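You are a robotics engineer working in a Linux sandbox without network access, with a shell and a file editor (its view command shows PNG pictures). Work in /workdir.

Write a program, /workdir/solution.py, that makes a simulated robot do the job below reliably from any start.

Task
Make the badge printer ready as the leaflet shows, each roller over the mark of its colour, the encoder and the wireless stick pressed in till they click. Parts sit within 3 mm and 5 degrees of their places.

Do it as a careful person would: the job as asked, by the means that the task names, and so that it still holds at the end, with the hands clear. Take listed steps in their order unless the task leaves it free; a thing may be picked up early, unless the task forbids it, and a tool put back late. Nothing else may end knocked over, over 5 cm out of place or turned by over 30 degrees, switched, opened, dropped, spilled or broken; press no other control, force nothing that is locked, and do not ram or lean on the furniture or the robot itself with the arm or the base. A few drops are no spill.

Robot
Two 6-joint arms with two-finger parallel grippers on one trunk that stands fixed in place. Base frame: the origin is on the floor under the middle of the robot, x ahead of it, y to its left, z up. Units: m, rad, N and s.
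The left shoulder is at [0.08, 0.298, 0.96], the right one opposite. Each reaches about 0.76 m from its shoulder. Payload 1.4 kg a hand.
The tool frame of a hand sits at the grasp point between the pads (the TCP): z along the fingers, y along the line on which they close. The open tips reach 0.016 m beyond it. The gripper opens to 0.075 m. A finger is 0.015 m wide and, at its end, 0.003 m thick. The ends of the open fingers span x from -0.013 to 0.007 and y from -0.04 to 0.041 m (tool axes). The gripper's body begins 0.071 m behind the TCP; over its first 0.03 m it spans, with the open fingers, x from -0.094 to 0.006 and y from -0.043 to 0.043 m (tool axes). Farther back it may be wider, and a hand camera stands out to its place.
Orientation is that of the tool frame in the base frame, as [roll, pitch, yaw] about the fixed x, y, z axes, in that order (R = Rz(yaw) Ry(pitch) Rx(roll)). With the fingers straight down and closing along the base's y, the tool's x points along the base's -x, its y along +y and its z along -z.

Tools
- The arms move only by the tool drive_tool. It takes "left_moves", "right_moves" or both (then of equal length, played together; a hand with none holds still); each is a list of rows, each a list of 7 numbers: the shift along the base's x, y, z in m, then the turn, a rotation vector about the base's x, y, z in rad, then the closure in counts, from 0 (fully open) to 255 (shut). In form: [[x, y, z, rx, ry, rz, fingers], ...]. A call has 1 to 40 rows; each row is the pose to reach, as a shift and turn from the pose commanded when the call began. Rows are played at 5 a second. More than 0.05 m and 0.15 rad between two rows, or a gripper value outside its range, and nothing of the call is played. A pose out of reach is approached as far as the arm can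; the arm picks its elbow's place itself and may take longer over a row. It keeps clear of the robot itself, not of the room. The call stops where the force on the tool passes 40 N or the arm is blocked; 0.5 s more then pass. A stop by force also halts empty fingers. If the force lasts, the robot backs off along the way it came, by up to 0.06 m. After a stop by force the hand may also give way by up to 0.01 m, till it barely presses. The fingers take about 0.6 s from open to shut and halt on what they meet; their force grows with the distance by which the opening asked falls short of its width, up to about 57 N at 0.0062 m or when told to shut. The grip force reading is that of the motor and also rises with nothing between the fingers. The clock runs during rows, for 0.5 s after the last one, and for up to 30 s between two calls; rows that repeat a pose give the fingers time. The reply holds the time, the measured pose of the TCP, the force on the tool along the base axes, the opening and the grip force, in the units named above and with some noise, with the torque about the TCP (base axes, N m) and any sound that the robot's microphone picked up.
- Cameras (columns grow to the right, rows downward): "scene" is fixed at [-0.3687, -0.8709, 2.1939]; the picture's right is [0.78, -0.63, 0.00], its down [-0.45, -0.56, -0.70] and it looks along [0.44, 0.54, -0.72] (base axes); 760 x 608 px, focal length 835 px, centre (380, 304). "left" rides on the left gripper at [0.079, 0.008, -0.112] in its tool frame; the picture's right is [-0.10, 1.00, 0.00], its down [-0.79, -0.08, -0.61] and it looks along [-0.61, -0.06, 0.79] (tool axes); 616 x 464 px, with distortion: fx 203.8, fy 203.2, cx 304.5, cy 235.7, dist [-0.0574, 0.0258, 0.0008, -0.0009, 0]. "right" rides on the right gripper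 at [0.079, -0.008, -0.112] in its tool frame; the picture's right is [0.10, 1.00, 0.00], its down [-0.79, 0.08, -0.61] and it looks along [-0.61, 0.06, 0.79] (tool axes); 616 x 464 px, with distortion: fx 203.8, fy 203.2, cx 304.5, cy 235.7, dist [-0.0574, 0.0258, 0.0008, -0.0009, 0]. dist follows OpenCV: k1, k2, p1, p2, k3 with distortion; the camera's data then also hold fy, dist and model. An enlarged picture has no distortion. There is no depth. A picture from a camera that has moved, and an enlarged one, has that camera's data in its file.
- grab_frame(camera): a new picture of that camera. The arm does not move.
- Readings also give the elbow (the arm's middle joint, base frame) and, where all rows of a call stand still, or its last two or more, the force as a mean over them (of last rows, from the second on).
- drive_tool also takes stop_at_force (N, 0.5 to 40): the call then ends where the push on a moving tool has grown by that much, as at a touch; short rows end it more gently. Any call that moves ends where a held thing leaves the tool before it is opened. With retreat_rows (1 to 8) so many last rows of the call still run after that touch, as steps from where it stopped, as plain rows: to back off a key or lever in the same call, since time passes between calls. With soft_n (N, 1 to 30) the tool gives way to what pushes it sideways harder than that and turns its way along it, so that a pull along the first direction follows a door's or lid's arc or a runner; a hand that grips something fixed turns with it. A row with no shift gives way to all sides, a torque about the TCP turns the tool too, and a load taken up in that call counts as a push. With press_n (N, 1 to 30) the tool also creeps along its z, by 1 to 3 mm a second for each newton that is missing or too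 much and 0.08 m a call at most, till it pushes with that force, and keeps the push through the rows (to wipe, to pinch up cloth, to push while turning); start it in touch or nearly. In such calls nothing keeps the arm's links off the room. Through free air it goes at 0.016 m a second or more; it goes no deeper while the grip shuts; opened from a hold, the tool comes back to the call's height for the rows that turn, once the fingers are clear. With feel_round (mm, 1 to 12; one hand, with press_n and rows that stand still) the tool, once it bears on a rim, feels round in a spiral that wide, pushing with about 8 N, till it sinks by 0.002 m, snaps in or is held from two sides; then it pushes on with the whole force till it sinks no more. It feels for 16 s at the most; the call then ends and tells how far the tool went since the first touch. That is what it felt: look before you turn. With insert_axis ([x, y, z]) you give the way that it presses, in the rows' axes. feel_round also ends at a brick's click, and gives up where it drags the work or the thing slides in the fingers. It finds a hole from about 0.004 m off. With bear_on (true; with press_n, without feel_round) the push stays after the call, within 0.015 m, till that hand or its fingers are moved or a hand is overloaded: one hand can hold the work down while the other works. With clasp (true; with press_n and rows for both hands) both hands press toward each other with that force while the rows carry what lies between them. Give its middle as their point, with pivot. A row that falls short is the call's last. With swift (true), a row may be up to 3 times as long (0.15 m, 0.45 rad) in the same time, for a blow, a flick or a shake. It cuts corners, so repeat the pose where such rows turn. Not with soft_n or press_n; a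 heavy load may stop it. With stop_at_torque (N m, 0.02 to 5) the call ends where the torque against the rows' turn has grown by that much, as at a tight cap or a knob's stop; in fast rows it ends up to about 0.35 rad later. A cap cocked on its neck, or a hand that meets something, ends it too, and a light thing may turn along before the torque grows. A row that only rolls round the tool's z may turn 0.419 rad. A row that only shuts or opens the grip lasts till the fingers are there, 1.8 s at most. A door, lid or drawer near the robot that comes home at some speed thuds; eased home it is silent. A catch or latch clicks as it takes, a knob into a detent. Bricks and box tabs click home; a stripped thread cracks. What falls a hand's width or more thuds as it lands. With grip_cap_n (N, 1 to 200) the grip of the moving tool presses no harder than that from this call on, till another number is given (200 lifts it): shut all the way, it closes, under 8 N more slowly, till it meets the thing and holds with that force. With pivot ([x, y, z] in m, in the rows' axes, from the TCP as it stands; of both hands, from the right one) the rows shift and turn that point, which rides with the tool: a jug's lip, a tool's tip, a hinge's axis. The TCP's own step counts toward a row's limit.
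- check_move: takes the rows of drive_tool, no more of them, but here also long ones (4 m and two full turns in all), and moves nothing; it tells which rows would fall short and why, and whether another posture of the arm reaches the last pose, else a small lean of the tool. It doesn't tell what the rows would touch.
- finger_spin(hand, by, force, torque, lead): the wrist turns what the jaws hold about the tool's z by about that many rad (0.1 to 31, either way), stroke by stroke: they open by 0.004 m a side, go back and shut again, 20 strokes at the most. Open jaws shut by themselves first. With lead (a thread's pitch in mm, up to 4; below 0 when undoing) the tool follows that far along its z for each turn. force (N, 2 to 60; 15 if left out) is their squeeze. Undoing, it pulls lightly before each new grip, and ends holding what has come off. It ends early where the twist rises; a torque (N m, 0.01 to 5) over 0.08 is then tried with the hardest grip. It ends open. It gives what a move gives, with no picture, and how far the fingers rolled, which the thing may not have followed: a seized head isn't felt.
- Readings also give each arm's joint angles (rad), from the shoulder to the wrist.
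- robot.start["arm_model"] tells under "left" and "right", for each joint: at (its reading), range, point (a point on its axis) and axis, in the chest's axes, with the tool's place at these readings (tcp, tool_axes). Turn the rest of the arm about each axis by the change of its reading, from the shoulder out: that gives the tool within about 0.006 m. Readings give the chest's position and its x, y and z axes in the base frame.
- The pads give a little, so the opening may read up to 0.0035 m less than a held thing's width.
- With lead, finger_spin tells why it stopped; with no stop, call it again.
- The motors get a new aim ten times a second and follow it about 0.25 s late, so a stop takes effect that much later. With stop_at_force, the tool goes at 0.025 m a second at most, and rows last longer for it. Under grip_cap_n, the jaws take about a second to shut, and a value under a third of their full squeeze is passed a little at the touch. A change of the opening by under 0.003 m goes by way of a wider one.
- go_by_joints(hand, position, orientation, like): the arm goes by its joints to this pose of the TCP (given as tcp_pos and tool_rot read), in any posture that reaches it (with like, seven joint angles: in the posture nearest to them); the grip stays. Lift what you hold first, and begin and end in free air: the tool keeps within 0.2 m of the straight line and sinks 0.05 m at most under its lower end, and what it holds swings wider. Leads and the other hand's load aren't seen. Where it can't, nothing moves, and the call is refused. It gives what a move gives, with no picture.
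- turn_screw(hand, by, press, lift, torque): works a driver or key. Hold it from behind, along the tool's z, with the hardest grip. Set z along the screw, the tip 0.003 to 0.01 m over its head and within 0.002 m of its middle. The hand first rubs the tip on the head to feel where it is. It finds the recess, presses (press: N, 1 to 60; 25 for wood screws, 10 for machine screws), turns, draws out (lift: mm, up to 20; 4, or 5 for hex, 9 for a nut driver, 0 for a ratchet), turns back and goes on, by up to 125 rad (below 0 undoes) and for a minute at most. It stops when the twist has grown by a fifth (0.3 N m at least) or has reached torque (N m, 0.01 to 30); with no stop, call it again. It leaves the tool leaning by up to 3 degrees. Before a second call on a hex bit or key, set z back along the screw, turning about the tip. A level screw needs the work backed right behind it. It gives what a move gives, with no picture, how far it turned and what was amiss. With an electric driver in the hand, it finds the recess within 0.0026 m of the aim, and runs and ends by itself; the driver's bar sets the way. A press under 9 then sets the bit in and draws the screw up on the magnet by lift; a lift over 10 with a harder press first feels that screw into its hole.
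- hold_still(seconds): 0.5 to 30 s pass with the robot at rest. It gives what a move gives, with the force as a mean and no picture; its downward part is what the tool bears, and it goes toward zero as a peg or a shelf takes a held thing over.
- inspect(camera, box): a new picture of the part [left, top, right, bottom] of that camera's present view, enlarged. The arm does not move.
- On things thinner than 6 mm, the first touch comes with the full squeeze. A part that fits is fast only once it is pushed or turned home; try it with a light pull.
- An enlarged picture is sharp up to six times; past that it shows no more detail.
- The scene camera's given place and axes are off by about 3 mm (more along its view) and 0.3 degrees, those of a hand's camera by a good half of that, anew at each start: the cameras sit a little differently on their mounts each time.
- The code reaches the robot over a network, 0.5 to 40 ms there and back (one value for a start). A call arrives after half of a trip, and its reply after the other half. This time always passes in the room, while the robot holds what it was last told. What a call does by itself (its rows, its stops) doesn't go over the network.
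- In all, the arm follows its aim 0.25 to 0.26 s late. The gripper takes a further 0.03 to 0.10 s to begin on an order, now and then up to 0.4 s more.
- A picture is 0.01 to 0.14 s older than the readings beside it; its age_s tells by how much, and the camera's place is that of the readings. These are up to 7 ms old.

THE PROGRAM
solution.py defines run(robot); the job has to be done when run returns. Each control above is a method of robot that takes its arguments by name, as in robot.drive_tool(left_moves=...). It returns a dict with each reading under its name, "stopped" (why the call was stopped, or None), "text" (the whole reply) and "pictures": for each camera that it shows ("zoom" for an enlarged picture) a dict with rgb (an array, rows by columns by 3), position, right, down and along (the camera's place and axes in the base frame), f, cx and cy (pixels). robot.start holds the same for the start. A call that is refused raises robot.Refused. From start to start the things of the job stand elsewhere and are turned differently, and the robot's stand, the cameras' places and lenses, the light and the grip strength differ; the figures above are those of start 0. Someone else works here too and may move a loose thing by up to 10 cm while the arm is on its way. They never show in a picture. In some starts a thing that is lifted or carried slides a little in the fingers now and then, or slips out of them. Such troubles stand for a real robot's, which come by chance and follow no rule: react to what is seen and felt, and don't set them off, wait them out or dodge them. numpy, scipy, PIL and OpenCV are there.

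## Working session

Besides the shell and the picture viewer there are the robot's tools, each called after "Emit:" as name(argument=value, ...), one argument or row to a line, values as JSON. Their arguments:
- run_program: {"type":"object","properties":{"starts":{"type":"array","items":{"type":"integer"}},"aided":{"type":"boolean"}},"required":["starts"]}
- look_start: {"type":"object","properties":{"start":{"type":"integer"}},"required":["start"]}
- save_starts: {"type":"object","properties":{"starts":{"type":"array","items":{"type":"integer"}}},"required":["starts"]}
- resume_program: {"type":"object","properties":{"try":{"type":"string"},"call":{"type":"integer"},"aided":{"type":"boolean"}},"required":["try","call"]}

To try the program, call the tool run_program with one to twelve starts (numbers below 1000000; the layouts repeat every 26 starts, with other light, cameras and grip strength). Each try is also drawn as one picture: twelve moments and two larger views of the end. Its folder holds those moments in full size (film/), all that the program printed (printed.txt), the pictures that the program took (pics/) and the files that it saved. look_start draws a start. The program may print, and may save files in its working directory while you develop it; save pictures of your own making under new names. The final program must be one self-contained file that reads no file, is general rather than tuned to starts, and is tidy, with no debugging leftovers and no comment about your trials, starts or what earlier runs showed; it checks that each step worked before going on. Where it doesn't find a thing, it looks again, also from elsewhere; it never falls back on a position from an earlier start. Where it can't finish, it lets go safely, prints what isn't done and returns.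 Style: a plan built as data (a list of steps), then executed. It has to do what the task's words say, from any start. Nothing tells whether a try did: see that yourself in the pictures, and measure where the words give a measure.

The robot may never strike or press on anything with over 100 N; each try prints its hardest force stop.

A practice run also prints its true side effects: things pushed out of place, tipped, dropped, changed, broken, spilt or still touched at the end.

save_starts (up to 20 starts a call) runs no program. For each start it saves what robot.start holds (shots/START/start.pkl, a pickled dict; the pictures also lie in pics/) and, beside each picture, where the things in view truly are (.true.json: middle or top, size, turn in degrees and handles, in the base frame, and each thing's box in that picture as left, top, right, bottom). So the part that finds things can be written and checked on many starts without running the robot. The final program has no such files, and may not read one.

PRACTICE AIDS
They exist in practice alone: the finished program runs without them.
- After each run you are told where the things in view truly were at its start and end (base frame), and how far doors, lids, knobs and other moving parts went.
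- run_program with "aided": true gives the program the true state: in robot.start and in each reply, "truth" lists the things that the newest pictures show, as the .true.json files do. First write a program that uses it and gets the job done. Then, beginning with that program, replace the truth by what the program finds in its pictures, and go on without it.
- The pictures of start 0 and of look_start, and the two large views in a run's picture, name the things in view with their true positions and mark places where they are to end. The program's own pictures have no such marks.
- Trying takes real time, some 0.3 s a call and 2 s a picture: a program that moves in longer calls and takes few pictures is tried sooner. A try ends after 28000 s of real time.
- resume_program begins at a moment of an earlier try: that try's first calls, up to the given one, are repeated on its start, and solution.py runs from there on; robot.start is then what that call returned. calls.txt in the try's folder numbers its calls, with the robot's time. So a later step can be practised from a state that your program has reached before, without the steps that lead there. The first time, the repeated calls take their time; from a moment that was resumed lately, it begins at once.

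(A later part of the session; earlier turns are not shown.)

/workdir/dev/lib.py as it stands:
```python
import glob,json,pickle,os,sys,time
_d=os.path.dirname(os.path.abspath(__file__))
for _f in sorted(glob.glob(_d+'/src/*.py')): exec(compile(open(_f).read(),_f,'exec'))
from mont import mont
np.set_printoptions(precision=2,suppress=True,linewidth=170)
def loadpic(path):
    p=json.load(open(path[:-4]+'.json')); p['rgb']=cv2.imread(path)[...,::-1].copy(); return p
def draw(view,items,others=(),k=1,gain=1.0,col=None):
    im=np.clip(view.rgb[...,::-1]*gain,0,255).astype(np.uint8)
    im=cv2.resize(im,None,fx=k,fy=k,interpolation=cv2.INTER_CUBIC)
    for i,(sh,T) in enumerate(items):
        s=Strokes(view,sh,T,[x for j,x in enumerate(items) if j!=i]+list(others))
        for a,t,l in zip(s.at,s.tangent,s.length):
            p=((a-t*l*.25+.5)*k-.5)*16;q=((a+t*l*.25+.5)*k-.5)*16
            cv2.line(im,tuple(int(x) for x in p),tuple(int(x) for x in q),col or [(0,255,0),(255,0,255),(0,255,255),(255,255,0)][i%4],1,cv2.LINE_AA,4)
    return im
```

```bash
cd /workdir/runs; short(){ grep -v -E "pic[0-9]+ (hopper|hood) q.* sd\[0\.[0-9] 0" | sed -E 's/ sd\[.*//; s/ miss\[[^]]*\]//; s/ gap[0-9.]+ t[0-9]+//' | cut -c1-150; }; awk '/PLAN hood/{n++} n==2,/DONE hood/' 012_start5/log.txt | grep -v "pic.*hood" | sed -n '9,42p' | short; echo; awk '/PLAN wireless/{n++} n==2,/DONE wireless/' 012_start5/log.txt | sed -n '8,70p' | short
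```

```text
    pic48 printer q0.43 n58 d[1.9 2.0 0.7 -0.2 0.0 0.3]
  l p8 dq[0.3 1.5 2.2 -2.9 0.3 -0.0] mm[3.0 -1.2 1.5] F[0.3 0.3 -1.5] REL[3.4 -1.5 45.6 -0.2 -0.3 -0.1]
    pic49 printer q0.53 n121 d[0.2 -2.3 1.4 -0.0 -0.1 -0.1]
  l p5 dq[0.0 -0.3 0.0 1.0 0.3 -0.4] mm[1.3 -0.5 4.9] F[-1.4 -0.5 -0.8] REL[2.4 -0.9 49.1 -0.8 -0.3 0.0]
  l p5 dq[0.0 0.4 0.0 0.4 0.0 0.0] mm[0.1 -0.1 1.1] F[0.4 -0.6 -1.8] REL[0.4 -0.1 45.3 -0.5 0.3 0.1]
    pic50 printer q0.52 n124 d[0.2 0.3 0.4 0.1 -0.1 -0.1]
  l p4c dq[0.0 0.9 1.0 -1.9 0.0 0.0] mm[2.2 -1.0 2.1] F[0.7 -0.2 -0.9] REL[2.7 -1.1 38.1 -0.7 0.2 0.1]
  l p4c dq[-0.0 0.4 1.7 -2.1 -0.0 -0.0] mm[1.2 -0.6 1.3] F[0.7 -0.7 -0.8] REL[1.5 -0.7 30.5 -0.8 0.0 0.1]
  l p4c dq[-0.0 0.7 1.3 -2.0 -0.0 -0.0] mm[1.7 -0.7 2.2] F[-0.2 0.8 -1.3] REL[2.2 -0.9 23.8 -1.0 -0.3 0.1]
  l p4c dq[-0.0 0.6 1.4 -2.1 -0.0 -0.0] mm[2.7 -1.1 2.5] F[1.6 0.2 -1.5] REL[3.3 -1.3 17.4 -1.1 -0.6 0.1]
  l p4c dq[-0.0 0.5 1.7 -2.2 -0.0 -0.0] mm[4.1 -1.1 7.4] F[-1.2 -0.3 1.1] REL[5.4 -1.4 16.1 -1.4 -1.6 0.3]
  l p4c dq[-0.1 0.2 2.3 -2.4 -0.1 -0.1] mm[5.3 0.3 8.0] F[-0.6 -0.4 -0.4] REL[7.3 0.3 15.4 -1.5 -3.0 0.9]
    pic51 printer q0.46 n133 d[0.6 1.8 0.4 -0.1 -0.1 0.2]
  l p8 dq[0.0 -3.2 -2.3 5.5 0.0 0.0] mm[-0.2 1.0 1.3] F[-0.1 -0.9 -1.1] REL[4.0 -0.3 43.5 -1.4 -0.9 1.0]
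  l p8 dq[-0.3 -0.3 -0.5 1.7 0.2 1.2] mm[-0.8 0.1 1.3] F[-0.3 0.6 -0.8] REL[-0.5 0.1 45.4 -0.0 -0.2 0.0]
    pic52 printer q0.51 n112 d[0.4 1.5 -1.4 -0.0 0.1 0.2]
  l p5 dq[0.0 0.5 0.0 -0.4 -0.4 0.0] mm[-0.8 0.2 -3.5] F[-0.3 -0.8 -2.4] REL[-1.6 0.4 40.4 0.4 0.2 0.1]
  l p5 dq[0.0 -0.3 0.0 -0.3 0.0 0.2] mm[1.3 -1.1 0.6] F[-0.4 0.5 -2.0] REL[2.0 -1.4 44.7 0.0 -0.7 0.0]
  l p5 dq[0.0 0.0 0.0 0.5 0.0 0.2] mm[0.8 -0.3 1.0] F[-0.7 -0.1 -1.3] REL[1.3 -0.6 44.1 0.3 -0.6 -0.0]
  l p5 dq[0.0 0.0 0.0 0.3 0.0 0.0] mm[0.8 -0.3 0.9] F[0.3 -0.7 -1.2] REL[1.2 -0.5 43.9 0.3 -0.6 0.0]
    pic53 printer q0.53 n120 d[0.3 -0.4 0.1 -0.0 0.0 0.0]
  l p4c dq[-0.0 0.8 1.1 -1.9 -0.0 -0.0] mm[2.2 -0.3 2.6] F[0.7 -0.6 -0.8] REL[2.6 -0.4 37.5 0.2 -0.8 0.0]
  l p4c dq[-0.1 0.6 1.5 -2.1 -0.1 -0.1] mm[2.5 -0.2 2.8] F[0.2 0.5 -1.2] REL[3.1 -0.3 31.5 0.2 -1.2 0.2]
  l p4c dq[-0.1 0.6 1.6 -2.1 -0.1 -0.1] mm[1.0 0.0 2.9] F[0.5 0.7 -1.8] REL[1.3 -0.1 25.4 0.0 -1.4 0.4]
  l p4c dq[-0.1 0.9 1.0 -1.9 -0.1 -0.0] mm[1.6 -0.1 1.8] F[2.2 0.4 -1.3] REL[1.8 -0.0 18.2 0.0 -1.5 0.4]
  l p4c dq[-0.1 0.9 1.1 -2.0 -0.1 -0.1] mm[2.8 0.3 7.8] F[-0.4 -0.3 0.5] REL[4.3 0.1 17.3 -0.3 -2.6 0.7]
    pic54 printer q0.47 n133 d[0.3 1.2 1.0 0.1 -0.1 0.0]
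  l p8 dq[0.0 -3.2 -2.0 5.2 0.0 0.0] mm[0.3 -0.4 0.8] F[0.1 0.9 -1.6] REL[4.1 -1.3 42.9 -0.4 -2.3 0.7]
  l p8 dq[0.4 -0.3 -2.0 4.5 1.2 0.0] mm[-0.4 -0.2 -1.0] F[0.0 0.7 -0.5] REL[-0.3 -0.2 43.0 -0.0 0.0 -0.0]
    pic55 printer q0.55 n123 d[-0.5 -1.6 -0.8 0.0 0.1 -0.2]
  l p5 dq[0.0 0.0 0.0 0.0 0.3 -0.2] mm[0.2 -0.5 0.4] F[-0.4 0.7 -1.7] REL[0.0 -0.6 44.1 -0.4 0.1 -0.2]
    pic56 printer q0.53 n118 d[0.3 0.1 0.2 0.1 0.0 -0.0]
  l p4c dq[0.1 1.0 0.9 -1.9 0.1 0.0] mm[1.4 -1.3 1.9] F[-0.3 -0.2 -1.5] REL[1.7 -1.4 36.9 -0.5 -0.1 -0.2]
  l p4c dq[0.1 0.7 1.4 -2.1 0.1 0.0] mm[2.9 -0.9 2.8] F[0.9 -0.9 -1.5] REL[3.2 -1.0 30.7 -0.6 -0.3 -0.0]

  l p8 dq[0.0 -3.9 -2.5 6.4 -0.0 0.0] mm[-1.4 0.5 -0.2] F[0.2 -0.4 -0.2] 
  l p28 dq[25.4 16.7 -40.9 23.9 -0.5 -2.8] mm[-0.8 3.7 -1.6] F[1.8 0.0 0.8] REL[-1.2 3.8 32.3 0.3 0.3 0.4]
    pic120 wireless stick q0.54 n8 d[-0.1 1.1 -0.5 0.2 -0.1 0.1]
    pic120 wireless stick q0.48 n7 d[-0.1 0.7 -1.3 -0.2 -0.1 0.1]
    pic120 printer q0.52 n103 d[-1.2 0.9 -0.7 -0.0 -0.0 -0.1]
  l p8 dq[-0.3 0.2 3.6 -4.1 0.5 0.3] mm[0.2 0.6 -0.8] F[-1.9 -0.4 0.0] REL[0.2 0.6 14.2 -0.1 -0.1 0.2]
    pic121 wireless stick q0.57 n8 d[0.0 0.0 -0.0 0.0 -0.0 0.0]
    pic121 wireless stick q0.59 n8 d[0.1 0.2 0.4 -0.2 -0.1 -0.0]
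    pic121 printer q0.48 n89 d[0.1 -0.7 0.4 -0.0 -0.1 0.2]
  l p5 dq[0.0 0.0 0.0 0.0 0.4 -0.3] mm[0.2 -1.1 -0.0] F[0.8 -0.7 0.2] REL[0.3 -1.3 13.6 -0.7 0.0 0.0]
  l p5 dq[0.0 0.0 0.0 0.0 -0.4 -0.6] mm[0.1 0.0 0.2] F[1.4 0.2 0.3] REL[0.2 0.1 14.0 -0.2 -0.1 0.8]
    pic122 wireless stick q0.61 n8 d[-0.0 -0.0 0.0 0.0 0.0 0.0]
    pic122 wireless stick q0.61 n8 d[-0.0 0.1 0.4 -0.2 0.1 -0.0]
    pic122 printer q0.49 n93 d[0.5 0.2 0.2 0.0 -0.1 -0.0]
  l p4c dq[0.0 0.4 1.3 -1.7 -0.0 0.0] mm[-0.4 -0.6 3.5] F[-0.1 1.4 1.3] REL[-0.4 -0.6 8.4 -0.2 -0.1 0.7]
  l p4c dq[0.1 0.5 1.1 -1.6 -0.0 0.1] mm[-0.1 -0.6 8.4] F[0.7 -0.6 5.1] REL[-0.1 -0.6 7.8 -0.2 -0.1 0.7]
    pic123 wireless stick q0.60 n7 d[0.0 0.0 0.0 -0.0 -0.0 0.0]
    pic123 wireless stick q0.61 n7 d[0.1 0.2 0.5 -0.4 -0.1 0.0]
    pic123 printer q0.48 n87 d[-0.5 -1.0 -0.1 -0.1 -0.1 -0.1]
  l p8 dq[0.0 -0.2 -0.8 1.0 -0.0 0.0] mm[0.4 0.1 1.1] F[0.7 -1.3 -0.3] REL[0.6 0.4 14.1 -0.1 -0.1 0.8]
  l p8 dq[-0.1 -0.3 0.3 0.0 -0.0 0.8] mm[-0.7 -0.3 -1.7] F[-0.7 -0.2 -0.6] REL[-0.9 -0.3 13.3 -0.0 0.3 -0.0]
    pic124 wireless stick q0.54 n7 d[-0.0 -0.0 -0.0 -0.0 0.0 -0.0]
    pic124 wireless stick q0.52 n7 d[-0.0 0.0 0.1 0.1 0.1 0.0]
    pic124 printer q0.48 n90 d[-0.2 -0.5 -0.4 -0.1 -0.1 0.0]
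  l p5 dq[0.0 0.0 0.0 0.0 0.0 0.8] mm[0.3 -0.0 0.1] F[0.2 0.1 -0.2] REL[0.2 0.0 13.9 0.0 0.3 -0.7]
    pic125 wireless stick q0.60 n8 d[0.0 -0.0 0.0 0.0 -0.0 0.0]
    pic125 wireless stick q0.63 n8 d[0.0 0.1 0.2 -0.1 0.0 0.1]
    pic125 printer q0.49 n91 d[0.4 -0.1 -0.1 -0.1 -0.1 0.0]
  l p4c dq[-0.0 0.4 1.4 -1.8 0.0 -0.0] mm[1.1 -0.1 4.0] F[0.0 0.0 2.3] REL[1.3 -0.1 9.1 0.0 -0.1 -0.8]
  l p4c dq[-0.0 0.1 2.0 -2.0 0.0 -0.0] mm[1.0 0.2 7.5] F[-0.6 -0.4 3.6] REL[1.3 0.1 7.6 -0.0 -0.4 -0.8]
  l p4c dq[-0.0 0.1 1.9 -2.0 0.0 -0.0] mm[2.0 0.6 8.7] F[2.1 -0.8 5.4] REL[2.2 0.8 7.3 0.3 -0.7 -0.8]
    pic126 wireless stick q0.67 n8 d[0.0 0.0 -0.0 -0.0 -0.0 0.0]
    pic126 wireless stick q0.68 n8 d[0.0 0.1 0.5 -0.5 0.1 0.1]
    pic126 printer q0.51 n90 d[-0.1 0.3 -0.2 -0.1 -0.1 -0.0]
  l p8c dq[-0.0 0.1 0.3 -0.4 0.0 -0.0] mm[-0.1 0.3 2.0] F[-1.1 0.6 1.8] REL[2.3 0.9 7.7 0.5 -0.7 -0.9]
  l p8c dq[-0.0 0.1 0.3 -0.4 0.0 -0.0] mm[-0.3 0.5 2.0] F[-1.2 0.0 2.8] REL[2.2 1.5 7.7 0.6 -1.0 -0.9]
  l p8c dq[-0.0 0.1 0.3 -0.4 -0.0 -0.0] mm[0.5 0.7 1.9] F[0.4 -0.7 4.5] REL[2.9 2.3 7.7 0.9 -1.3 -0.9]
  l p8c dq[-0.0 0.1 0.3 -0.4 -0.0 -0.0] mm[0.2 0.4 2.0] F[-0.8 -0.9 3.3] REL[3.1 2.8 7.7 0.9 -1.3 -0.9]
  fingers 18.0 -> 18.4
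  l p8 dq[0.0 -1.3 -6.9 8.1 0.0 0.0] mm[1.1 -0.4 1.7] F[0.2 0.1 0.9] 
    pic127 printer q0.51 n108 d[-0.7 2.5 -1.1 0.0 -0.0 0.1]
    pic127 wireless stick q0.46 n9 d[2.0 -1.9 1.2 2.8 -0.4 -1.3]
DONE wireless stick [1.9 -1.8 1.2 2.7 -0.3 -1.3]
```

```bash
cd /workdir/dev; python rv.py 012_start5 122 123r 126r 127
```

```text
(no output)
```

View /workdir/dev/ov.png

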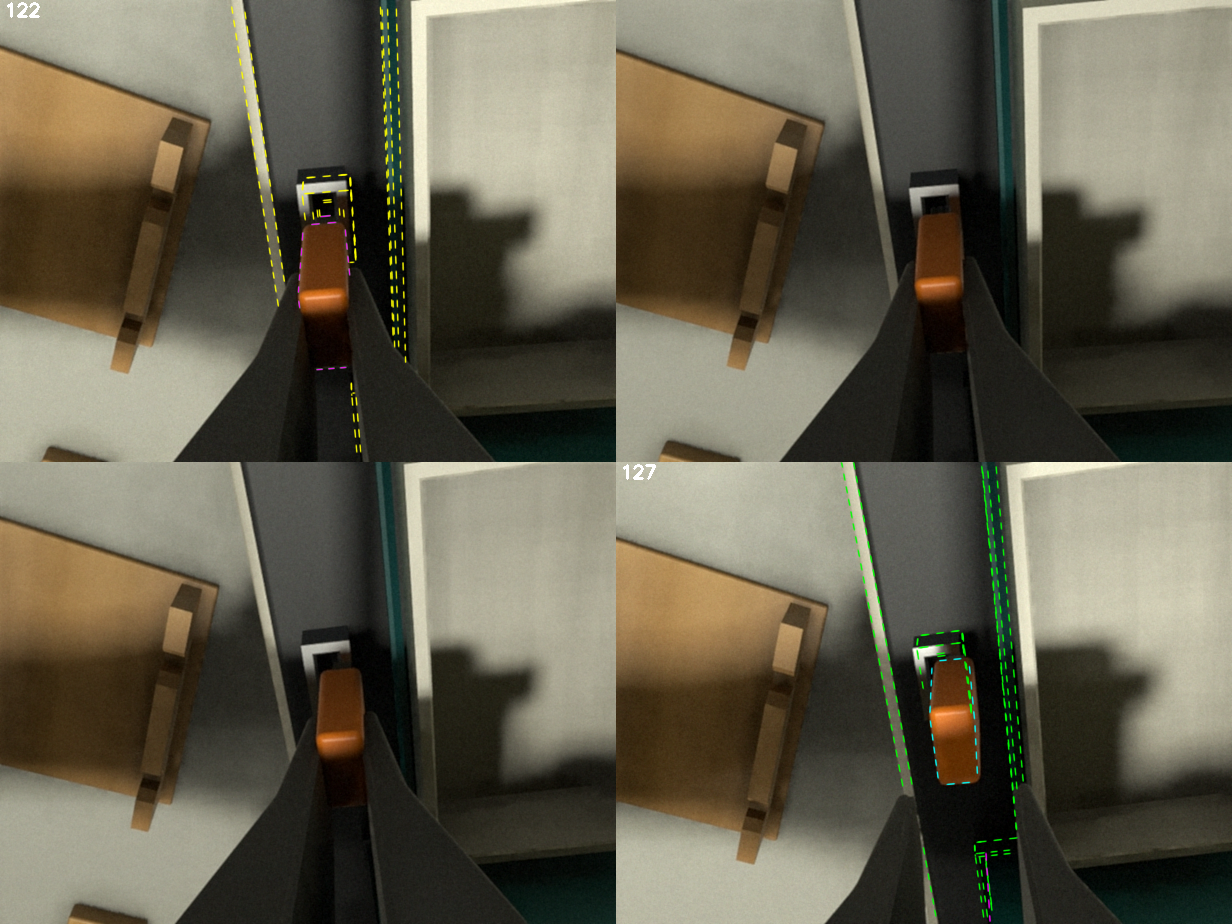

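```bash
cd /workdir; ls; ls dev dev/src; wc -l dev/src/*.py dev/*.py; cat dev/mk.sh
```

```text
dev
pics
runs
shots
solution.py
start0
dev:
aided.py
bundle.py
col.py
devlog.py
exp1.py
exp2.py
exp3.py
exp4.py
exp5.py
exp6.py
fake.py
fr.py
kin0.py
kin1.py
lay.py
layouts.json
lib.py
m1.png
m2.png
mk.sh
models_p.py
models_q.py
mont.py
ov.png
ov.py
ov0.png
ov12.png
ov16.png
ov4.png
ov8.png
rv.py
sim.py
src
t1.py
t10.py
t11.py
t12.py
t13.py
t14.py
t15.py
t16.py
t17.py
t18.py
t19.py
t2.pkl
t2.py
t20.py
t21.py
t22.pkl
t22.py
t23.py
t24.py
t25.py
t26.py
t27.py
t28.py
t29.py
t3.pkl
t3.py
t30.py
t31.py
t4.py
t5.py
t6.py
t7.py
t8.py
t9.py
tri.py

dev/src:
a_geom.py
b_arm.py
c_vision.py
d_things.py
e_motion.py
f_plan.py
h_job.py
   240 dev/src/a_geom.py
   115 dev/src/b_arm.py
   208 dev/src/c_vision.py
   138 dev/src/d_things.py
   297 dev/src/e_motion.py
   144 dev/src/f_plan.py
   188 dev/src/h_job.py
    48 dev/aided.py
    46 dev/bundle.py
    21 dev/col.py
    56 dev/devlog.py
    41 dev/exp1.py
    29 dev/exp2.py
    42 dev/exp3.py
    30 dev/exp4.py
    16 dev/exp5.py
    20 dev/exp6.py
    29 dev/fake.py
    13 dev/fr.py
    19 dev/kin0.py
    41 dev/kin1.py
    15 dev/lay.py
    16 dev/lib.py
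    36 dev/models_p.py
    41 dev/models_q.py
    12 dev/mont.py
    15 dev/ov.py
    26 dev/rv.py
    34 dev/sim.py
    11 dev/t1.py
     5 dev/t10.py
    37 dev/t11.py
    15 dev/t12.py
    18 dev/t13.py
    13 dev/t14.py
     9 dev/t15.py
    21 dev/t16.py
     8 dev/t17.py
     7 dev/t18.py
    21 dev/t19.py
    18 dev/t2.py
     9 dev/t20.py
     9 dev/t21.py
    22 dev/t22.py
    11 dev/t23.py
    23 dev/t24.py
    20 dev/t25.py
    42 dev/t26.py
    16 dev/t27.py
    12 dev/t28.py
    14 dev/t29.py
    20 dev/t3.py
    14 dev/t30.py
    28 dev/t31.py
     6 dev/t4.py
    24 dev/t5.py
    12 dev/t6.py
    38 dev/t7.py
    15 dev/t8.py
    18 dev/t9.py
    30 dev/tri.py
  2542 total
#!/bin/bash
# usage: mk.sh extra.py...
cd /workdir/dev
python - "$@" <<'P'
import sys,glob,json
s=''.join(open(f).read() for f in sorted(glob.glob('src/*.py')))
for f in sys.argv[1:]:
    if f=='aided.py':
        L={int(k):{n:[*e['centre'][:2],e['yaw']] for n,e in v.items()} for k,v in json.load(open('layouts.json')).items()}
        L[4].update({'badge printer':[.58,.13,-90],'stick stand':L[4]['wireless stick']}); L[8]['badge printer']=[.53,.18,-90]
        s+='\nLAY='+repr(L)+'\n'
    s+='\n'+open(f).read()
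open('../solution.py','w').write(s); compile(s,'s','exec')
P
```

```bash
cd /workdir/dev; cat src/a_geom.py src/b_arm.py
```

```text
from functools import lru_cache
from itertools import product

import cv2
import numpy as np
from numpy.linalg import inv, norm

MM = 1e-3
DEG = np.pi / 180
UP = np.array([0.0, 0.0, 1.0])
TABLE = 0.74


# ---------------------------------------------------------------- rigid motions

def turn(vector):
    """Rotation matrix of a rotation vector."""
    return cv2.Rodrigues(np.asarray(vector, float))[0]


def unturn(rotation):
    """Rotation vector of a rotation matrix."""
    m = rotation[:3, :3]
    axis = 0.5 * np.array([m[2, 1] - m[1, 2], m[0, 2] - m[2, 0], m[1, 0] - m[0, 1]])
    sine, cosine = norm(axis), 0.5 * (np.trace(m) - 1)
    if cosine < -0.99:
        return cv2.Rodrigues(np.ascontiguousarray(m))[0].ravel()
    return axis * (np.arctan2(sine, cosine) / sine if sine > 1e-12 else 1.0)


def frame(place=(0, 0, 0), rotation=None):
    pose = np.eye(4)
    pose[:3, 3] = place
    if rotation is not None:
        pose[:3, :3] = rotation
    return pose


def flat(x, y, z, yaw=0.0):
    """Pose of something that stands level."""
    return frame((x, y, z), turn((0, 0, yaw)))


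def nudge(step):
    """Pose of a six-vector: a shift, then a rotation vector."""
    return frame(step[:3], turn(step[3:]))


def offset(a, b):
    """The six-vector that leads from pose a to pose b, in the axes of a."""
    d = inv(a) @ b
    return np.r_[d[:3, 3], unturn(d)]


def adjoint(pose):
    """Carries six-vectors from the axes of a pose to those of its parent."""
    r, (x, y, z) = pose[:3, :3], pose[:3, 3]
    a = np.zeros((6, 6))
    a[:3, :3] = a[3:, 3:] = r
    a[:3, 3:] = np.array([[0, -z, y], [z, 0, -x], [-y, x, 0]]) @ r
    return a


def carry(pose, points):
    return np.asarray(points) @ pose[:3, :3].T + pose[:3, 3]


def carry_each(poses, points):
    return points @ poses[..., :3, :3].swapaxes(-1, -2) + poses[..., None, :3, 3]


def shifted(pose, shift):
    return frame(pose[:3, 3] + shift, pose[:3, :3])


def heading(pose):
    return np.arctan2(pose[1, 0], pose[0, 0])


def unit(v):
    return v / np.maximum(norm(v, axis=-1, keepdims=True), 1e-12)


def spread(mm, degrees):
    """Covariance of a six-vector from standard deviations."""
    return np.diag(np.r_[np.ones(3) * mm * MM, np.ones(3) * degrees * DEG] ** 2)


# ---------------------------------------------------------------- shapes

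# Colours relative to the table top; None where the colour is not known.
PAINTS = {
    "table": (1.0, 1.0, 1.0), "deck": (0.34, 0.34, 0.37), "black": (0.2, 0.2, 0.21),
    "grey": (0.62, 0.64, 0.7), "slate": (0.38, 0.42, 0.48), "beige": (1.2, 1.18, 1.13),
    "white": (1.3, 1.3, 1.3), "teal": (0.24, 0.8, 0.85), "red": (1.08, 0.3, 0.27),
    "blue": (0.3, 0.68, 1.28), "yellow": (1.35, 1.12, 0.3), "gold": (1.0, 0.78, 0.25),
    "orange": (1.3, 0.65, 0.15), "wood": (0.98, 0.72, 0.48), "purple": (0.8, 0.27, 0.65),
    "cyan": (0.2, 0.85, 1.15), "pink": (1.0, 0.2, 0.55), "olive": (0.62, 0.7, 0.56),
    "steel": None,
}
PAINT_NAMES = list(PAINTS)
PAINT_RGB = np.array([c or (np.nan,) * 3 for c in PAINTS.values()])


class Solid:
    """A convex outline (mm) drawn out along one of the axes; it may taper to a second outline."""

    def __init__(self, outline, axis, span, paint, fillet=0.0, smooth=False, taper=None):
        count = len(outline)
        across = [k for k in range(3) if k != axis]
        low, high = np.zeros((2, count, 3))
        low[:, across], high[:, across] = outline, outline if taper is None else taper
        low[:, axis], high[:, axis] = min(span), max(span)
        low, high = low * MM, high * MM
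        walls = unit(np.cross(np.roll(low, -1, 0) - low, high - low))
        walls *= np.sign(np.sum(walls * (low - low.mean(0)), 1))[:, None]
        cap = np.tile(np.eye(3)[axis], (count, 1))
        self.corners = np.r_[low, high]
        self.normals = np.r_[walls, -cap[:1], cap[:1]]
        self.levels = np.sum(self.normals * np.r_[low, low[:1], high[:1]], 1)
        self.paint, self.fillet = PAINT_NAMES.index(paint), fillet * MM
        none = np.zeros((count, 1))
        self.edges = np.r_[np.c_[low, high, walls, np.roll(walls, 1, 0), none + smooth],
                           np.c_[low, np.roll(low, -1, 0), walls, -cap, none],
                           np.c_[high, np.roll(high, -1, 0), walls, cap, none]]


def span(extent):
    return (-extent, extent) if np.isscalar(extent) else extent


def box(x, y, z, paint, **more):
    """A box; each extent is a half width or a pair of bounds."""
    (x0, x1), (y0, y1) = span(x), span(y)
    return Solid([(x0, y0), (x1, y0), (x1, y1), (x0, y1)], 2, span(z), paint, **more)


def rod(axis, centre, radius, extent, paint, sides=20):
    angles = (np.arange(sides) + 0.5) * 2 * np.pi / sides
    outline = np.c_[np.cos(angles), np.sin(angles)] * radius * 1.006 + centre
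    return Solid(outline, axis, span(extent), paint, smooth=True)


def both(extent):
    return [extent, (-extent[1], -extent[0])]


def lip(inner, width, z, bevel, side, centre=0.0):
    """Outline of a wall that is bevelled on its inner side."""
    points = [(inner, z[0]), (inner + width, z[0]), (inner + width, z[1]),
              (inner + bevel[0], z[1]), (inner, z[1] - bevel[1])]
    return [(centre + side * u, v) for u, v in points]


def rim(x, y, half_x, half_y, width, z, bevel, paint):
    """Four bevelled walls round an opening."""
    along_x = (x - half_x - width, x + half_x + width)
    along_y = (y - half_y - width, y + half_y + width)
    return ([Solid(lip(half_x, width, z, bevel, s, x), 1, along_y, paint) for s in (1, -1)]
            + [Solid(lip(half_y, width, z, bevel, s, y), 0, along_x, paint) for s in (1, -1)])


class Shape:
    """A rigid union of convex solids."""

    def __init__(self, solids):
        self.solids = solids
        self.normals = np.concatenate([s.normals for s in solids]).astype(np.float32)
        self.levels = np.concatenate([s.levels for s in solids]).astype(np.float32)
        sizes = [len(s.levels) for s in solids]
        self.first = np.cumsum([0] + sizes[:-1])
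        self.owner = np.repeat(np.arange(len(solids)), sizes)
        self.paints = np.array([s.paint for s in solids])
        self.corners = np.concatenate([s.corners for s in solids])
        self.low, self.high = self.corners.min(0), self.corners.max(0)
        self.middle = (self.low + self.high) / 2
        self.radius = norm(self.high - self.low) / 2
        pieces = []
        for solid in solids:
            for edge in solid.edges:
                a, b = edge[:3], edge[3:6]
                length = norm(b - a)
                if length < 0.4 * MM + 2 * solid.fillet:
                    continue
                trim = solid.fillet / length
                cuts = np.linspace(trim, 1 - trim, int(length / 0.02) + 2)[:, None]
                ends = a + cuts * (b - a)
                pieces += [np.r_[p, q, edge[6:], solid.fillet] for p, q in zip(ends, ends[1:])]
        self.edges = np.array(pieces)

    def cast(self, eye, rays):
        """Distance, face normal and paint where unit rays from the eye first meet the shape."""
        distance = np.full(len(rays), np.inf)
        normal, paint = np.zeros((len(rays), 3)), np.zeros(len(rays), int)
        towards = self.middle - eye
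        near = np.flatnonzero(towards @ towards - (rays @ towards) ** 2 < self.radius ** 2)
        if len(near):
            slope = self.normals @ rays[near].T.astype(np.float32)
            slope[np.abs(slope) < 1e-9] = 1e-9
            reach = (self.levels - self.normals @ eye).astype(np.float32)[:, None] / slope
            entries = np.where(slope < 0, reach, -np.inf)
            enter = np.maximum.reduceat(entries, self.first)
            leave = np.minimum.reduceat(np.where(slope > 0, reach, np.inf), self.first)
            enter[(enter > leave) | (enter < 0)] = np.inf
            solid, nearest = enter.argmin(0), enter.min(0)
            face = np.where(self.owner[:, None] == solid, entries, -np.inf).argmax(0)
            distance[near], normal[near], paint[near] = nearest, self.normals[face], self.paints[solid]
        return distance, normal, paint

    def gap(self, points):
        """Lower bound of the distance of points from the shape; negative inside."""
        heights = self.normals @ points.T.astype(np.float32) - self.levels[:, None]
        return np.maximum.reduceat(heights, self.first).min(0)


def cast(scene, eye, rays):
    """Like Shape.cast for a list of (shape, pose); a ray that meets nothing shows the table."""
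    distance = np.full(len(rays), np.inf)
    normal, paint = np.tile(UP, (len(rays), 1)), np.zeros(len(rays), int)
    for shape, pose in scene:
        r = pose[:3, :3]
        d, n, p = shape.cast((eye - pose[:3, 3]) @ r, rays @ r)
        nearer = d < distance
        distance[nearer], normal[nearer], paint[nearer] = d[nearer], n[nearer] @ r.T, p[nearer]
    return distance, normal, paint


def room(points, radii, wanted, obstacles):
    """For each set of balls, the least share of its wanted room that a ball has (at most 1)."""
    share = np.minimum((points[..., 2] - TABLE - radii) / wanted, 1.0)
    radii, wanted = np.broadcast_to(radii, share.shape), np.broadcast_to(wanted, share.shape)
    low, high = points.reshape(-1, 3).min(0), points.reshape(-1, 3).max(0)
    for shape, pose in obstacles:
        middle = carry(pose, shape.middle)
        if norm(middle - np.clip(middle, low, high)) < shape.radius + 0.08:
            local = carry(inv(pose), points)
            near = np.all(np.abs(local - shape.middle) < (shape.high - shape.low) / 2 + (radii + wanted)[..., None], -1)
            if near.any():
                share[near] = np.minimum(share[near], (shape.gap(local[near]) - radii[near]) / wanted[near])
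    return share.min(-1)


# ---------------------------------------------------------------- the arms

SIDES = {"left": 1, "right": -1}
SHOULDER = np.array([0.06, 0.3, 0.96])
SHOULDER_OFFSET, UPPER_ARM, FOREARM, WRIST = 0.02, 0.264, 0.2523, 0.074
TOOL_OFFSET = np.array([0.044, 0.0, 0.1664])
# Joint angles are counted from the arm that stands straight up, about these axes.
JOINT_AXES = (2, 1, 1, 1, 0, 2)
JOINT_LOW = np.array([-2.58, -1.536, 0.0, -1.295, -1.536, -2.059])
JOINT_HIGH = np.array([2.58, 2.059, 2.814, 1.776, 1.536, 2.059])
FULL_GAP = 0.075
PAD = np.array([0.5, 0.0, 10.5]) * MM


def spin(axis, angles):
    """Poses turned by some angles about one of the axes."""
    i, j = (axis + 1) % 3, (axis + 2) % 3
    poses = np.tile(np.eye(4), np.shape(angles) + (1, 1))
    poses[..., i, i] = poses[..., j, j] = np.cos(angles)
    poses[..., j, i], poses[..., i, j] = np.sin(angles), -np.sin(angles)
    return poses


def links(side, joints):
    """The frames behind each of the six joints, and that of the tool."""
    steps = (SHOULDER * (1, side, 1), (SHOULDER_OFFSET, 0, 0), (0, 0, UPPER_ARM),
             (0, 0, FOREARM), (0, 0, WRIST), (0, 0, 0))
    pose, frames = np.eye(4), []
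    for k, (step, axis) in enumerate(zip(steps, JOINT_AXES)):
        pose = pose @ frame(step) @ spin(axis, joints[..., k])
        frames.append(pose)
    return frames + [pose @ frame(TOOL_OFFSET)]


def twists(frames):
    """The six-vectors by which the joints move the hand, in the axes of the room."""
    return np.array([adjoint(pose)[:, 3 + axis] for pose, axis in zip(frames, JOINT_AXES)]).T


def postures(side, poses):
    """Joint angles for tool poses; out of reach, the elbow is straight."""
    r, place = poses[..., :3, :3], poses[..., :3, 3]
    wrist = place - r @ TOOL_OFFSET - SHOULDER * (1, side, 1)
    swing = np.arctan2(wrist[..., 1], wrist[..., 0])
    outward = np.stack([np.cos(swing), np.sin(swing), 0 * swing], -1)
    across = np.cross(UP, outward)
    lean = np.sum(r[..., 2] * across, -1)
    link = unit(r[..., 2] - lean[..., None] * across)
    hub = wrist - WRIST * link
    out, height = np.sum(hub * outward, -1) - SHOULDER_OFFSET, hub[..., 2]
    cosine = (out ** 2 + height ** 2 - UPPER_ARM ** 2 - FOREARM ** 2) / (2 * UPPER_ARM * FOREARM)
    bend = np.arccos(np.clip(cosine, -1, 1))
    lift = np.arctan2(out, height) - np.arctan2(FOREARM * np.sin(bend), UPPER_ARM + FOREARM * np.cos(bend))
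    pitch = np.arctan2(np.sum(link * outward, -1), link[..., 2]) % (2 * np.pi)
    x0 = np.cross(across, link)
    roll = np.arctan2(np.sum(r[..., 0] * np.cross(r[..., 2], x0), -1), np.sum(r[..., 0] * x0, -1))
    return np.stack([swing, lift, bend, pitch - lift - bend, -np.arcsin(np.clip(lean, -1, 1)), roll], -1)


def strain(joints):
    """The cost of postures near a joint's end or at full stretch; infinite where too near."""
    room = np.minimum(joints - JOINT_LOW, JOINT_HIGH - joints) / DEG
    least, easy = np.array([5, 5, 14, 5, 5, 5]), np.array([15, 15, 42, 15, 15, 15])
    cost = np.sum(np.clip((easy - room) / (easy - least), 0, None) ** 2, -1)
    return np.where(np.all(room > least, -1), cost, np.inf)


def hand_rotation(yaw, tilt):
    """The tool's axes, with the camera looking toward yaw and the fingers leaning that way by tilt."""
    return turn((0, 0, yaw)) @ turn((0, -tilt, 0)) @ np.diag([-1.0, 1.0, -1.0])


def from_angles(angles):
    roll, pitch, yaw = angles
    return turn((0, 0, yaw)) @ turn((0, pitch, 0)) @ turn((roll, 0, 0))


def to_angles(r):
    return [float(np.arctan2(r[2, 1], r[2, 2])), float(-np.arcsin(np.clip(r[2, 0], -1, 1))),
            float(np.arctan2(r[1, 0], r[0, 0]))]


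# Cuts through a shut finger, from the root to the tip: z, the bounds in x, the bounds in y (mm).
FINGER = np.array([(-62, -94, 6, 4, 25), (-51, -56, 5.6, 4, 25.2), (-10.5, -29.4, 6.5, 0.9, 7.3), (16, -5.1, 6, 0, 2.9)])
HAND_BODY = Shape([box((-96, 8), 62, (-88, -50), "black"), rod(2, (-44, 0), 30, (-200, -88), "black", 8)])


@lru_cache(maxsize=None)
def fingers(gap_mm):
    """The outer parts of both fingers at an opening."""
    def cut(row, side):
        _, x0, x1, y0, y1 = row
        return [(x, side * (y + gap_mm / 2)) for x, y in ((x0, y0), (x1, y0), (x1, y1), (x0, y1))]
    shape = Shape([Solid(cut(a, side), 2, (a[0], b[0]), "black", taper=cut(b, side))
                   for a, b in zip(FINGER[1:], FINGER[2:]) for side in (1, -1)])
    heights = shape.edges[:, [2, 5]]
    shape.edges = shape.edges[(np.ptp(heights, axis=1) > 0.1 * MM) | (heights[:, 0] > 0.015)]
    return shape


@lru_cache(maxsize=None)
def hand_balls(gap_mm):
    """Balls that outline the hand: place in the tool's axes, radius, and the room each should have."""
    balls = []
    for z in (16, 12, 8, 3, -3, -10.5, -19, -28, -39, -51, -57):
        x0, x1, *faces = (np.interp(z, FINGER[:, 0], FINGER[:, k]) for k in range(1, 5))
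        for x in np.linspace(x0, x1, 3 + (z < 5) + (z < -15)):
            balls += [(x, side * (y + gap_mm / 2), z, 0, 2.5 + 0.05 * (16 - z)) for y in faces for side in (1, -1)]
    half = max(43, 25 + gap_mm / 2)
    balls += [(x, y, z, 0, 8) for x in np.linspace(-96, 8, 5) for y in np.linspace(-half, half, 5) for z in (-62, -88)]
    balls += [(x, 0, -121, 7, 8) for x in (10, 35, 60)] + [(86, y, -121, 16, 9) for y in (-9, 9)]
    balls += [(-44, 0, -105, 32, 10), (-44, 0, -135, 32, 10), (-44, 0, -166, 42, 12)]
    return np.array(balls) * MM
```

```bash
cd /workdir/dev; cat src/c_vision.py
```

```text
# ---------------------------------------------------------------- fitting shapes to pictures

def tint(colours):
    """The hue and saturation of colours, whatever their brightness."""
    logs = np.log(colours + np.float32(6))
    return logs - logs.mean(-1, keepdims=True)


PAINT_TINTS = np.nan_to_num(tint(PAINT_RGB * 110))


def likeness(tints, paints):
    """How well tints suit paints, from 0 to 1; gloss and shade may weaken a tint."""
    wanted = PAINT_TINTS[paints]
    size = norm(wanted, axis=-1)
    share = np.clip(np.sum(tints * wanted, -1) / (size ** 2 + 1e-6), 0.5, 1.25)
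    return 1 / (1 + (norm(tints - share[..., None] * wanted, axis=-1) / (0.26 + 0.1 * size)) ** 4)


def table_tint(rgb):
    """The commonest tint in the brighter half of a picture."""
    colours = cv2.blur(rgb, (5, 5))[::6, ::6].reshape(-1, 3).astype(np.float32)
    tints = tint(colours[colours.sum(1) >= np.median(colours.sum(1))])
    best = np.median(tints, 0)
    for width in (0.1, 0.05, 0.03):
        best = np.average(tints, 0, np.exp(-0.5 * np.sum((tints - best) ** 2, 1) / width ** 2) + 1e-9)
    return best


class View:
    """A picture without distortion, the pose of its camera, and the tint that grey has in it."""

    def __init__(self, picture, pose=None, grey=None):
        self.rgb = picture["rgb"]
        self.grey = table_tint(self.rgb) if grey is None else grey
        self.f = picture["f"]
        self.centre = np.array([picture["cx"], picture["cy"]]) - 0.5
        self.size = np.array(self.rgb.shape[1::-1])
        self.pose = camera_pose(picture) if pose is None else pose
        self.soft = cv2.GaussianBlur(self.rgb.astype(np.float32), (0, 0), 0.6)

    def project(self, points):
        """Pixels and depths of points."""
        local = (points - self.pose[:3, 3]) @ self.pose[:3, :3]
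        depth = local[..., 2]
        return self.f * local[..., :2] / np.maximum(depth, 1e-4)[..., None] + self.centre, depth

    def rays(self, pixels):
        return unit(np.c_[(pixels - self.centre) / self.f, np.ones(len(pixels))]) @ self.pose[:3, :3].T

    def holds(self, pixels, margin=0):
        return np.all((pixels > margin) & (pixels < self.size - 1 - margin), -1)

    def sample(self, pixels):
        grid = pixels.reshape(len(pixels), -1, 2).astype(np.float32)
        colours = cv2.remap(self.soft, grid, None, cv2.INTER_LINEAR, borderMode=cv2.BORDER_REPLICATE)
        return colours.reshape(pixels.shape[:-1] + (3,))


def camera_pose(picture):
    u, _, v = np.linalg.svd(np.array([picture["right"], picture["down"], picture["along"]]).T)
    return frame(picture["position"], u @ v)


class Strokes:
    """The short pieces of a shape's edges that a view should show."""

    def __init__(self, view, shape, pose, others=(), length=14.0, most=700):
        self.view = view
        eye = view.pose[:3, 3]
        e = shape.edges
        a, b = carry(pose, e[:, :3]), carry(pose, e[:, 3:6])
        n1, n2 = e[:, 6:9] @ pose[:3, :3].T, e[:, 9:12] @ pose[:3, :3].T
        facing1, facing2 = np.sum(n1 * (eye - a), 1) > 0, np.sum(n2 * (eye - a), 1) > 0
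        contour = facing1 != facing2
        (pa, da), (pb, db) = view.project(a), view.project(b)
        keep = contour | (facing1 & facing2 & (e[:, 12] == 0) & (e[:, 13] < 0.7 * MM))
        keep &= (np.minimum(da, db) > 0.02) & (view.holds(pa) | view.holds(pb))
        keep &= norm(pb - pa, axis=1) > 1.5
        keep = np.flatnonzero(keep)
        pixels = norm(pb - pa, axis=1)[keep]
        length = max(length, pixels.sum() / (2 * most))
        counts = np.maximum(np.round(pixels / length), 1).astype(int)
        index = np.repeat(keep, counts)
        parts = np.repeat(counts, counts)
        share = (np.arange(len(index)) - np.repeat(np.cumsum(counts) - counts, counts) + 0.5) / parts
        points = a[index] + share[:, None] * (b - a)[index]
        tangent = unit((pb - pa)[index])
        normal = np.c_[-tangent[:, 1], tangent[:, 0]]
        at = view.project(points)[0]
        rays = view.rays(np.r_[at, at + 0.4 * normal, at - 0.4 * normal])
        distance, face, paint = (x.reshape((3, len(at)) + x.shape[1:])
                                 for x in cast([(shape, pose), *others], eye, rays))
        own = norm(points - eye, axis=1)
        slack = 0.3 * MM + 4 * own / view.f
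        seam = (paint[1] == paint[2]) & (np.sum(face[1] * face[2], 1) > 0.93)
        seam &= np.abs(np.minimum(distance[1], 9) - np.minimum(distance[2], 9)) < slack
        shown = (distance[0] > own - 0.3 * MM) & ~seam & view.holds(at, 3)

        sides = n1[index] + n2[index]
        outward = unit(np.cross((b - a)[index], points - eye))
        outward *= np.sign(np.sum(outward * sides, 1))[:, None]
        rounding = np.where(contour[index, None], outward - sides, unit(sides) - sides)
        points = points + rounding * (e[index, 13] * (e[index, 12] == 0))[:, None]
        shade = 0.55 + 0.45 * np.clip(face[..., 2], 0, 1)
        colour = PAINT_RGB[paint] * shade[..., None]
        step = np.nan_to_num((colour[1] - colour[2]) / (colour[1] + colour[2]).mean(1, keepdims=True))

        self.points, self.tangent, self.normal = points[shown], tangent[shown], normal[shown]
        self.step = step[shown]
        self.paints, self.known = paint[1:, shown], np.isfinite(distance[1:, shown])
        self.length = (norm(pb - pa, axis=1)[index] / parts)[shown]
        self.weight = np.clip(self.length / length, 0.2, 1.0)
        self.at, depth = view.project(self.points)
        # How each stroke moves in the picture for a nudge of the shape in its own axes.
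        rows = np.zeros((len(depth), 2, 3))
        rows[:, 0, 0] = rows[:, 1, 1] = view.f
        rows[:, :, 2] = view.centre - self.at
        rows = rows / depth[:, None, None] @ view.pose[:3, :3].T @ pose[:3, :3]
        local = carry(inv(pose), self.points)
        self.flow = np.concatenate([rows, np.cross(local[:, None], rows)], 2)
        self.slopes = np.einsum("nk,nkj->nj", self.normal, self.flow)

    def edges(self, reach, keep=5):
        """Offsets and strengths (0 to 1) of the best edges across each stroke."""
        if not len(self.at):
            return np.zeros((2, 0, keep))
        across = np.arange(-reach - 2, reach + 3)
        along = np.linspace(-0.42, 0.42, 7) * self.length[:, None]
        grid = (self.at[:, None, None] + across[None, :, None, None] * self.normal[:, None, None]
                + along[:, None, :, None] * self.tangent[:, None, None])
        profile = self.view.sample(grid).mean(2)
        change = profile[:, 2:] - profile[:, :-2]
        size = norm(change, axis=2) + 1e-6
        left, middle, right = size[:, :-2], size[:, 1:-1], size[:, 2:]
        peak = (middle > left) & (middle >= right)
        place = across[2:-2] + 0.5 * (left - right) / np.minimum(left - 2 * middle + right, -1e-6)
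        contrast = middle / (profile[:, 2:-2].mean(2) + 25)
        agreement = np.einsum("nkc,nc->nk", change[:, 1:-1], unit(self.step)) / middle
        trust = np.clip(norm(self.step, axis=1) / 0.5, 0, 0.92)[:, None]
        strength = peak * contrast ** 2 / (contrast ** 2 + 0.07 ** 2)
        strength *= 1 - trust + trust * np.clip((agreement - 0.1) / 0.65, 0, 1)
        tints = np.pad(tint(profile) - self.view.grey, ((0, 0), (1, 1), (0, 0)), "edge")
        for side, paints, known in zip((tints[:, 6:], tints[:, :-6]), self.paints, self.known):
            strength[known] *= 0.15 + 0.85 * likeness(side[known], paints[known, None])
        best = np.argsort(-strength, 1)[:, :keep]
        return np.take_along_axis(np.where(peak, place, 0), best, 1), np.take_along_axis(strength, best, 1)


class Fit:
    """A fitted pose, what the pictures tell about it, and the share of edges that were seen."""

    def __init__(self, pose, information=None, quality=0.0, count=0.0):
        self.pose, self.quality, self.count = pose, quality, count
        self.information = np.zeros((6, 6)) if information is None else information


def settle(steps, slopes, weight, places, strengths, mean, precision, widths):
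    """Improves several guesses of a nudge at once, pulling strokes onto the nearest edges."""
    for width in widths:
        miss = places - (steps @ slopes.T)[:, :, None]
        likely = strengths * np.exp(-0.5 * (miss / width) ** 2)
        total = likely.sum(2) + 0.12
        pull = weight / total / max(width, 0.8) ** 2
        share = likely.sum(2) * pull
        information = np.einsum("hn,ni,nj->hij", share, slopes, slopes, optimize=True)
        push = ((likely * places).sum(2) * pull) @ slopes + 4 * precision @ mean
        steps = np.linalg.solve(information + 4 * precision, push[..., None])[..., 0]
    away = steps - mean
    score = np.log(total / 0.12) @ weight - 2 * np.einsum("hi,ij,hj->h", away, precision, away)
    return steps, score, information, np.minimum(likely.sum(2), 1)


def align(views, shape, prior, covariance, others=(), start=None, rounds=3, guesses=1500):
    """Fits a shape to the edges in some views, from a prior pose with its covariance."""
    random = np.random.default_rng(0)
    covariance = covariance + spread(0.01, 0.002)
    precision = inv(covariance)
    root = np.linalg.cholesky(covariance)
    fit = Fit(prior if start is None else start)
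    for left in range(rounds - 1, -1, -1):
        strokes = [Strokes(view, shape, fit.pose, others) for view in views]
        slopes = np.concatenate([s.slopes for s in strokes])
        weight = np.concatenate([s.weight for s in strokes])
        if len(slopes) < 6:
            return Fit(fit.pose)
        scale = (0.12, 0.4, 1.0)[min(left, 2)]
        scatter = scale * np.percentile(norm(slopes @ root, axis=1), 75)
        reach = int(np.clip(3 * scatter + 3, 4, 45))
        places, strengths = np.concatenate([s.edges(reach, 4 + reach // 8) for s in strokes], 1)
        steps = np.zeros((1, 6))
        width = np.clip(scatter / 3, 1.2, 5.0)
        if left and scatter > 1.0:
            bins = np.arange(-reach, reach + 1)
            table = (strengths[:, None] * np.exp(-0.5 * ((places[:, None] - bins[:, None]) / width) ** 2)).max(2)
            tried = random.normal(size=(guesses, 6)) @ root.T * scale
            cells = np.clip(np.round(tried @ slopes.T).astype(int) + reach, 0, 2 * reach)
            order = np.argsort(-table[np.arange(len(slopes)), cells] @ weight)
            steps = np.r_[steps, tried[order[:15]]]
        widths = np.r_[np.geomspace(width, 0.8, 6), 0.8]
        steps, score, information, seen = settle(
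            steps, slopes, weight, places, strengths, offset(fit.pose, prior), precision, widths)
        best = score.argmax()
        fit = Fit(fit.pose @ nudge(steps[best]), information[best] / 4,
                  seen[best] @ weight / weight.sum(), seen[best] @ weight)
    return fit
```

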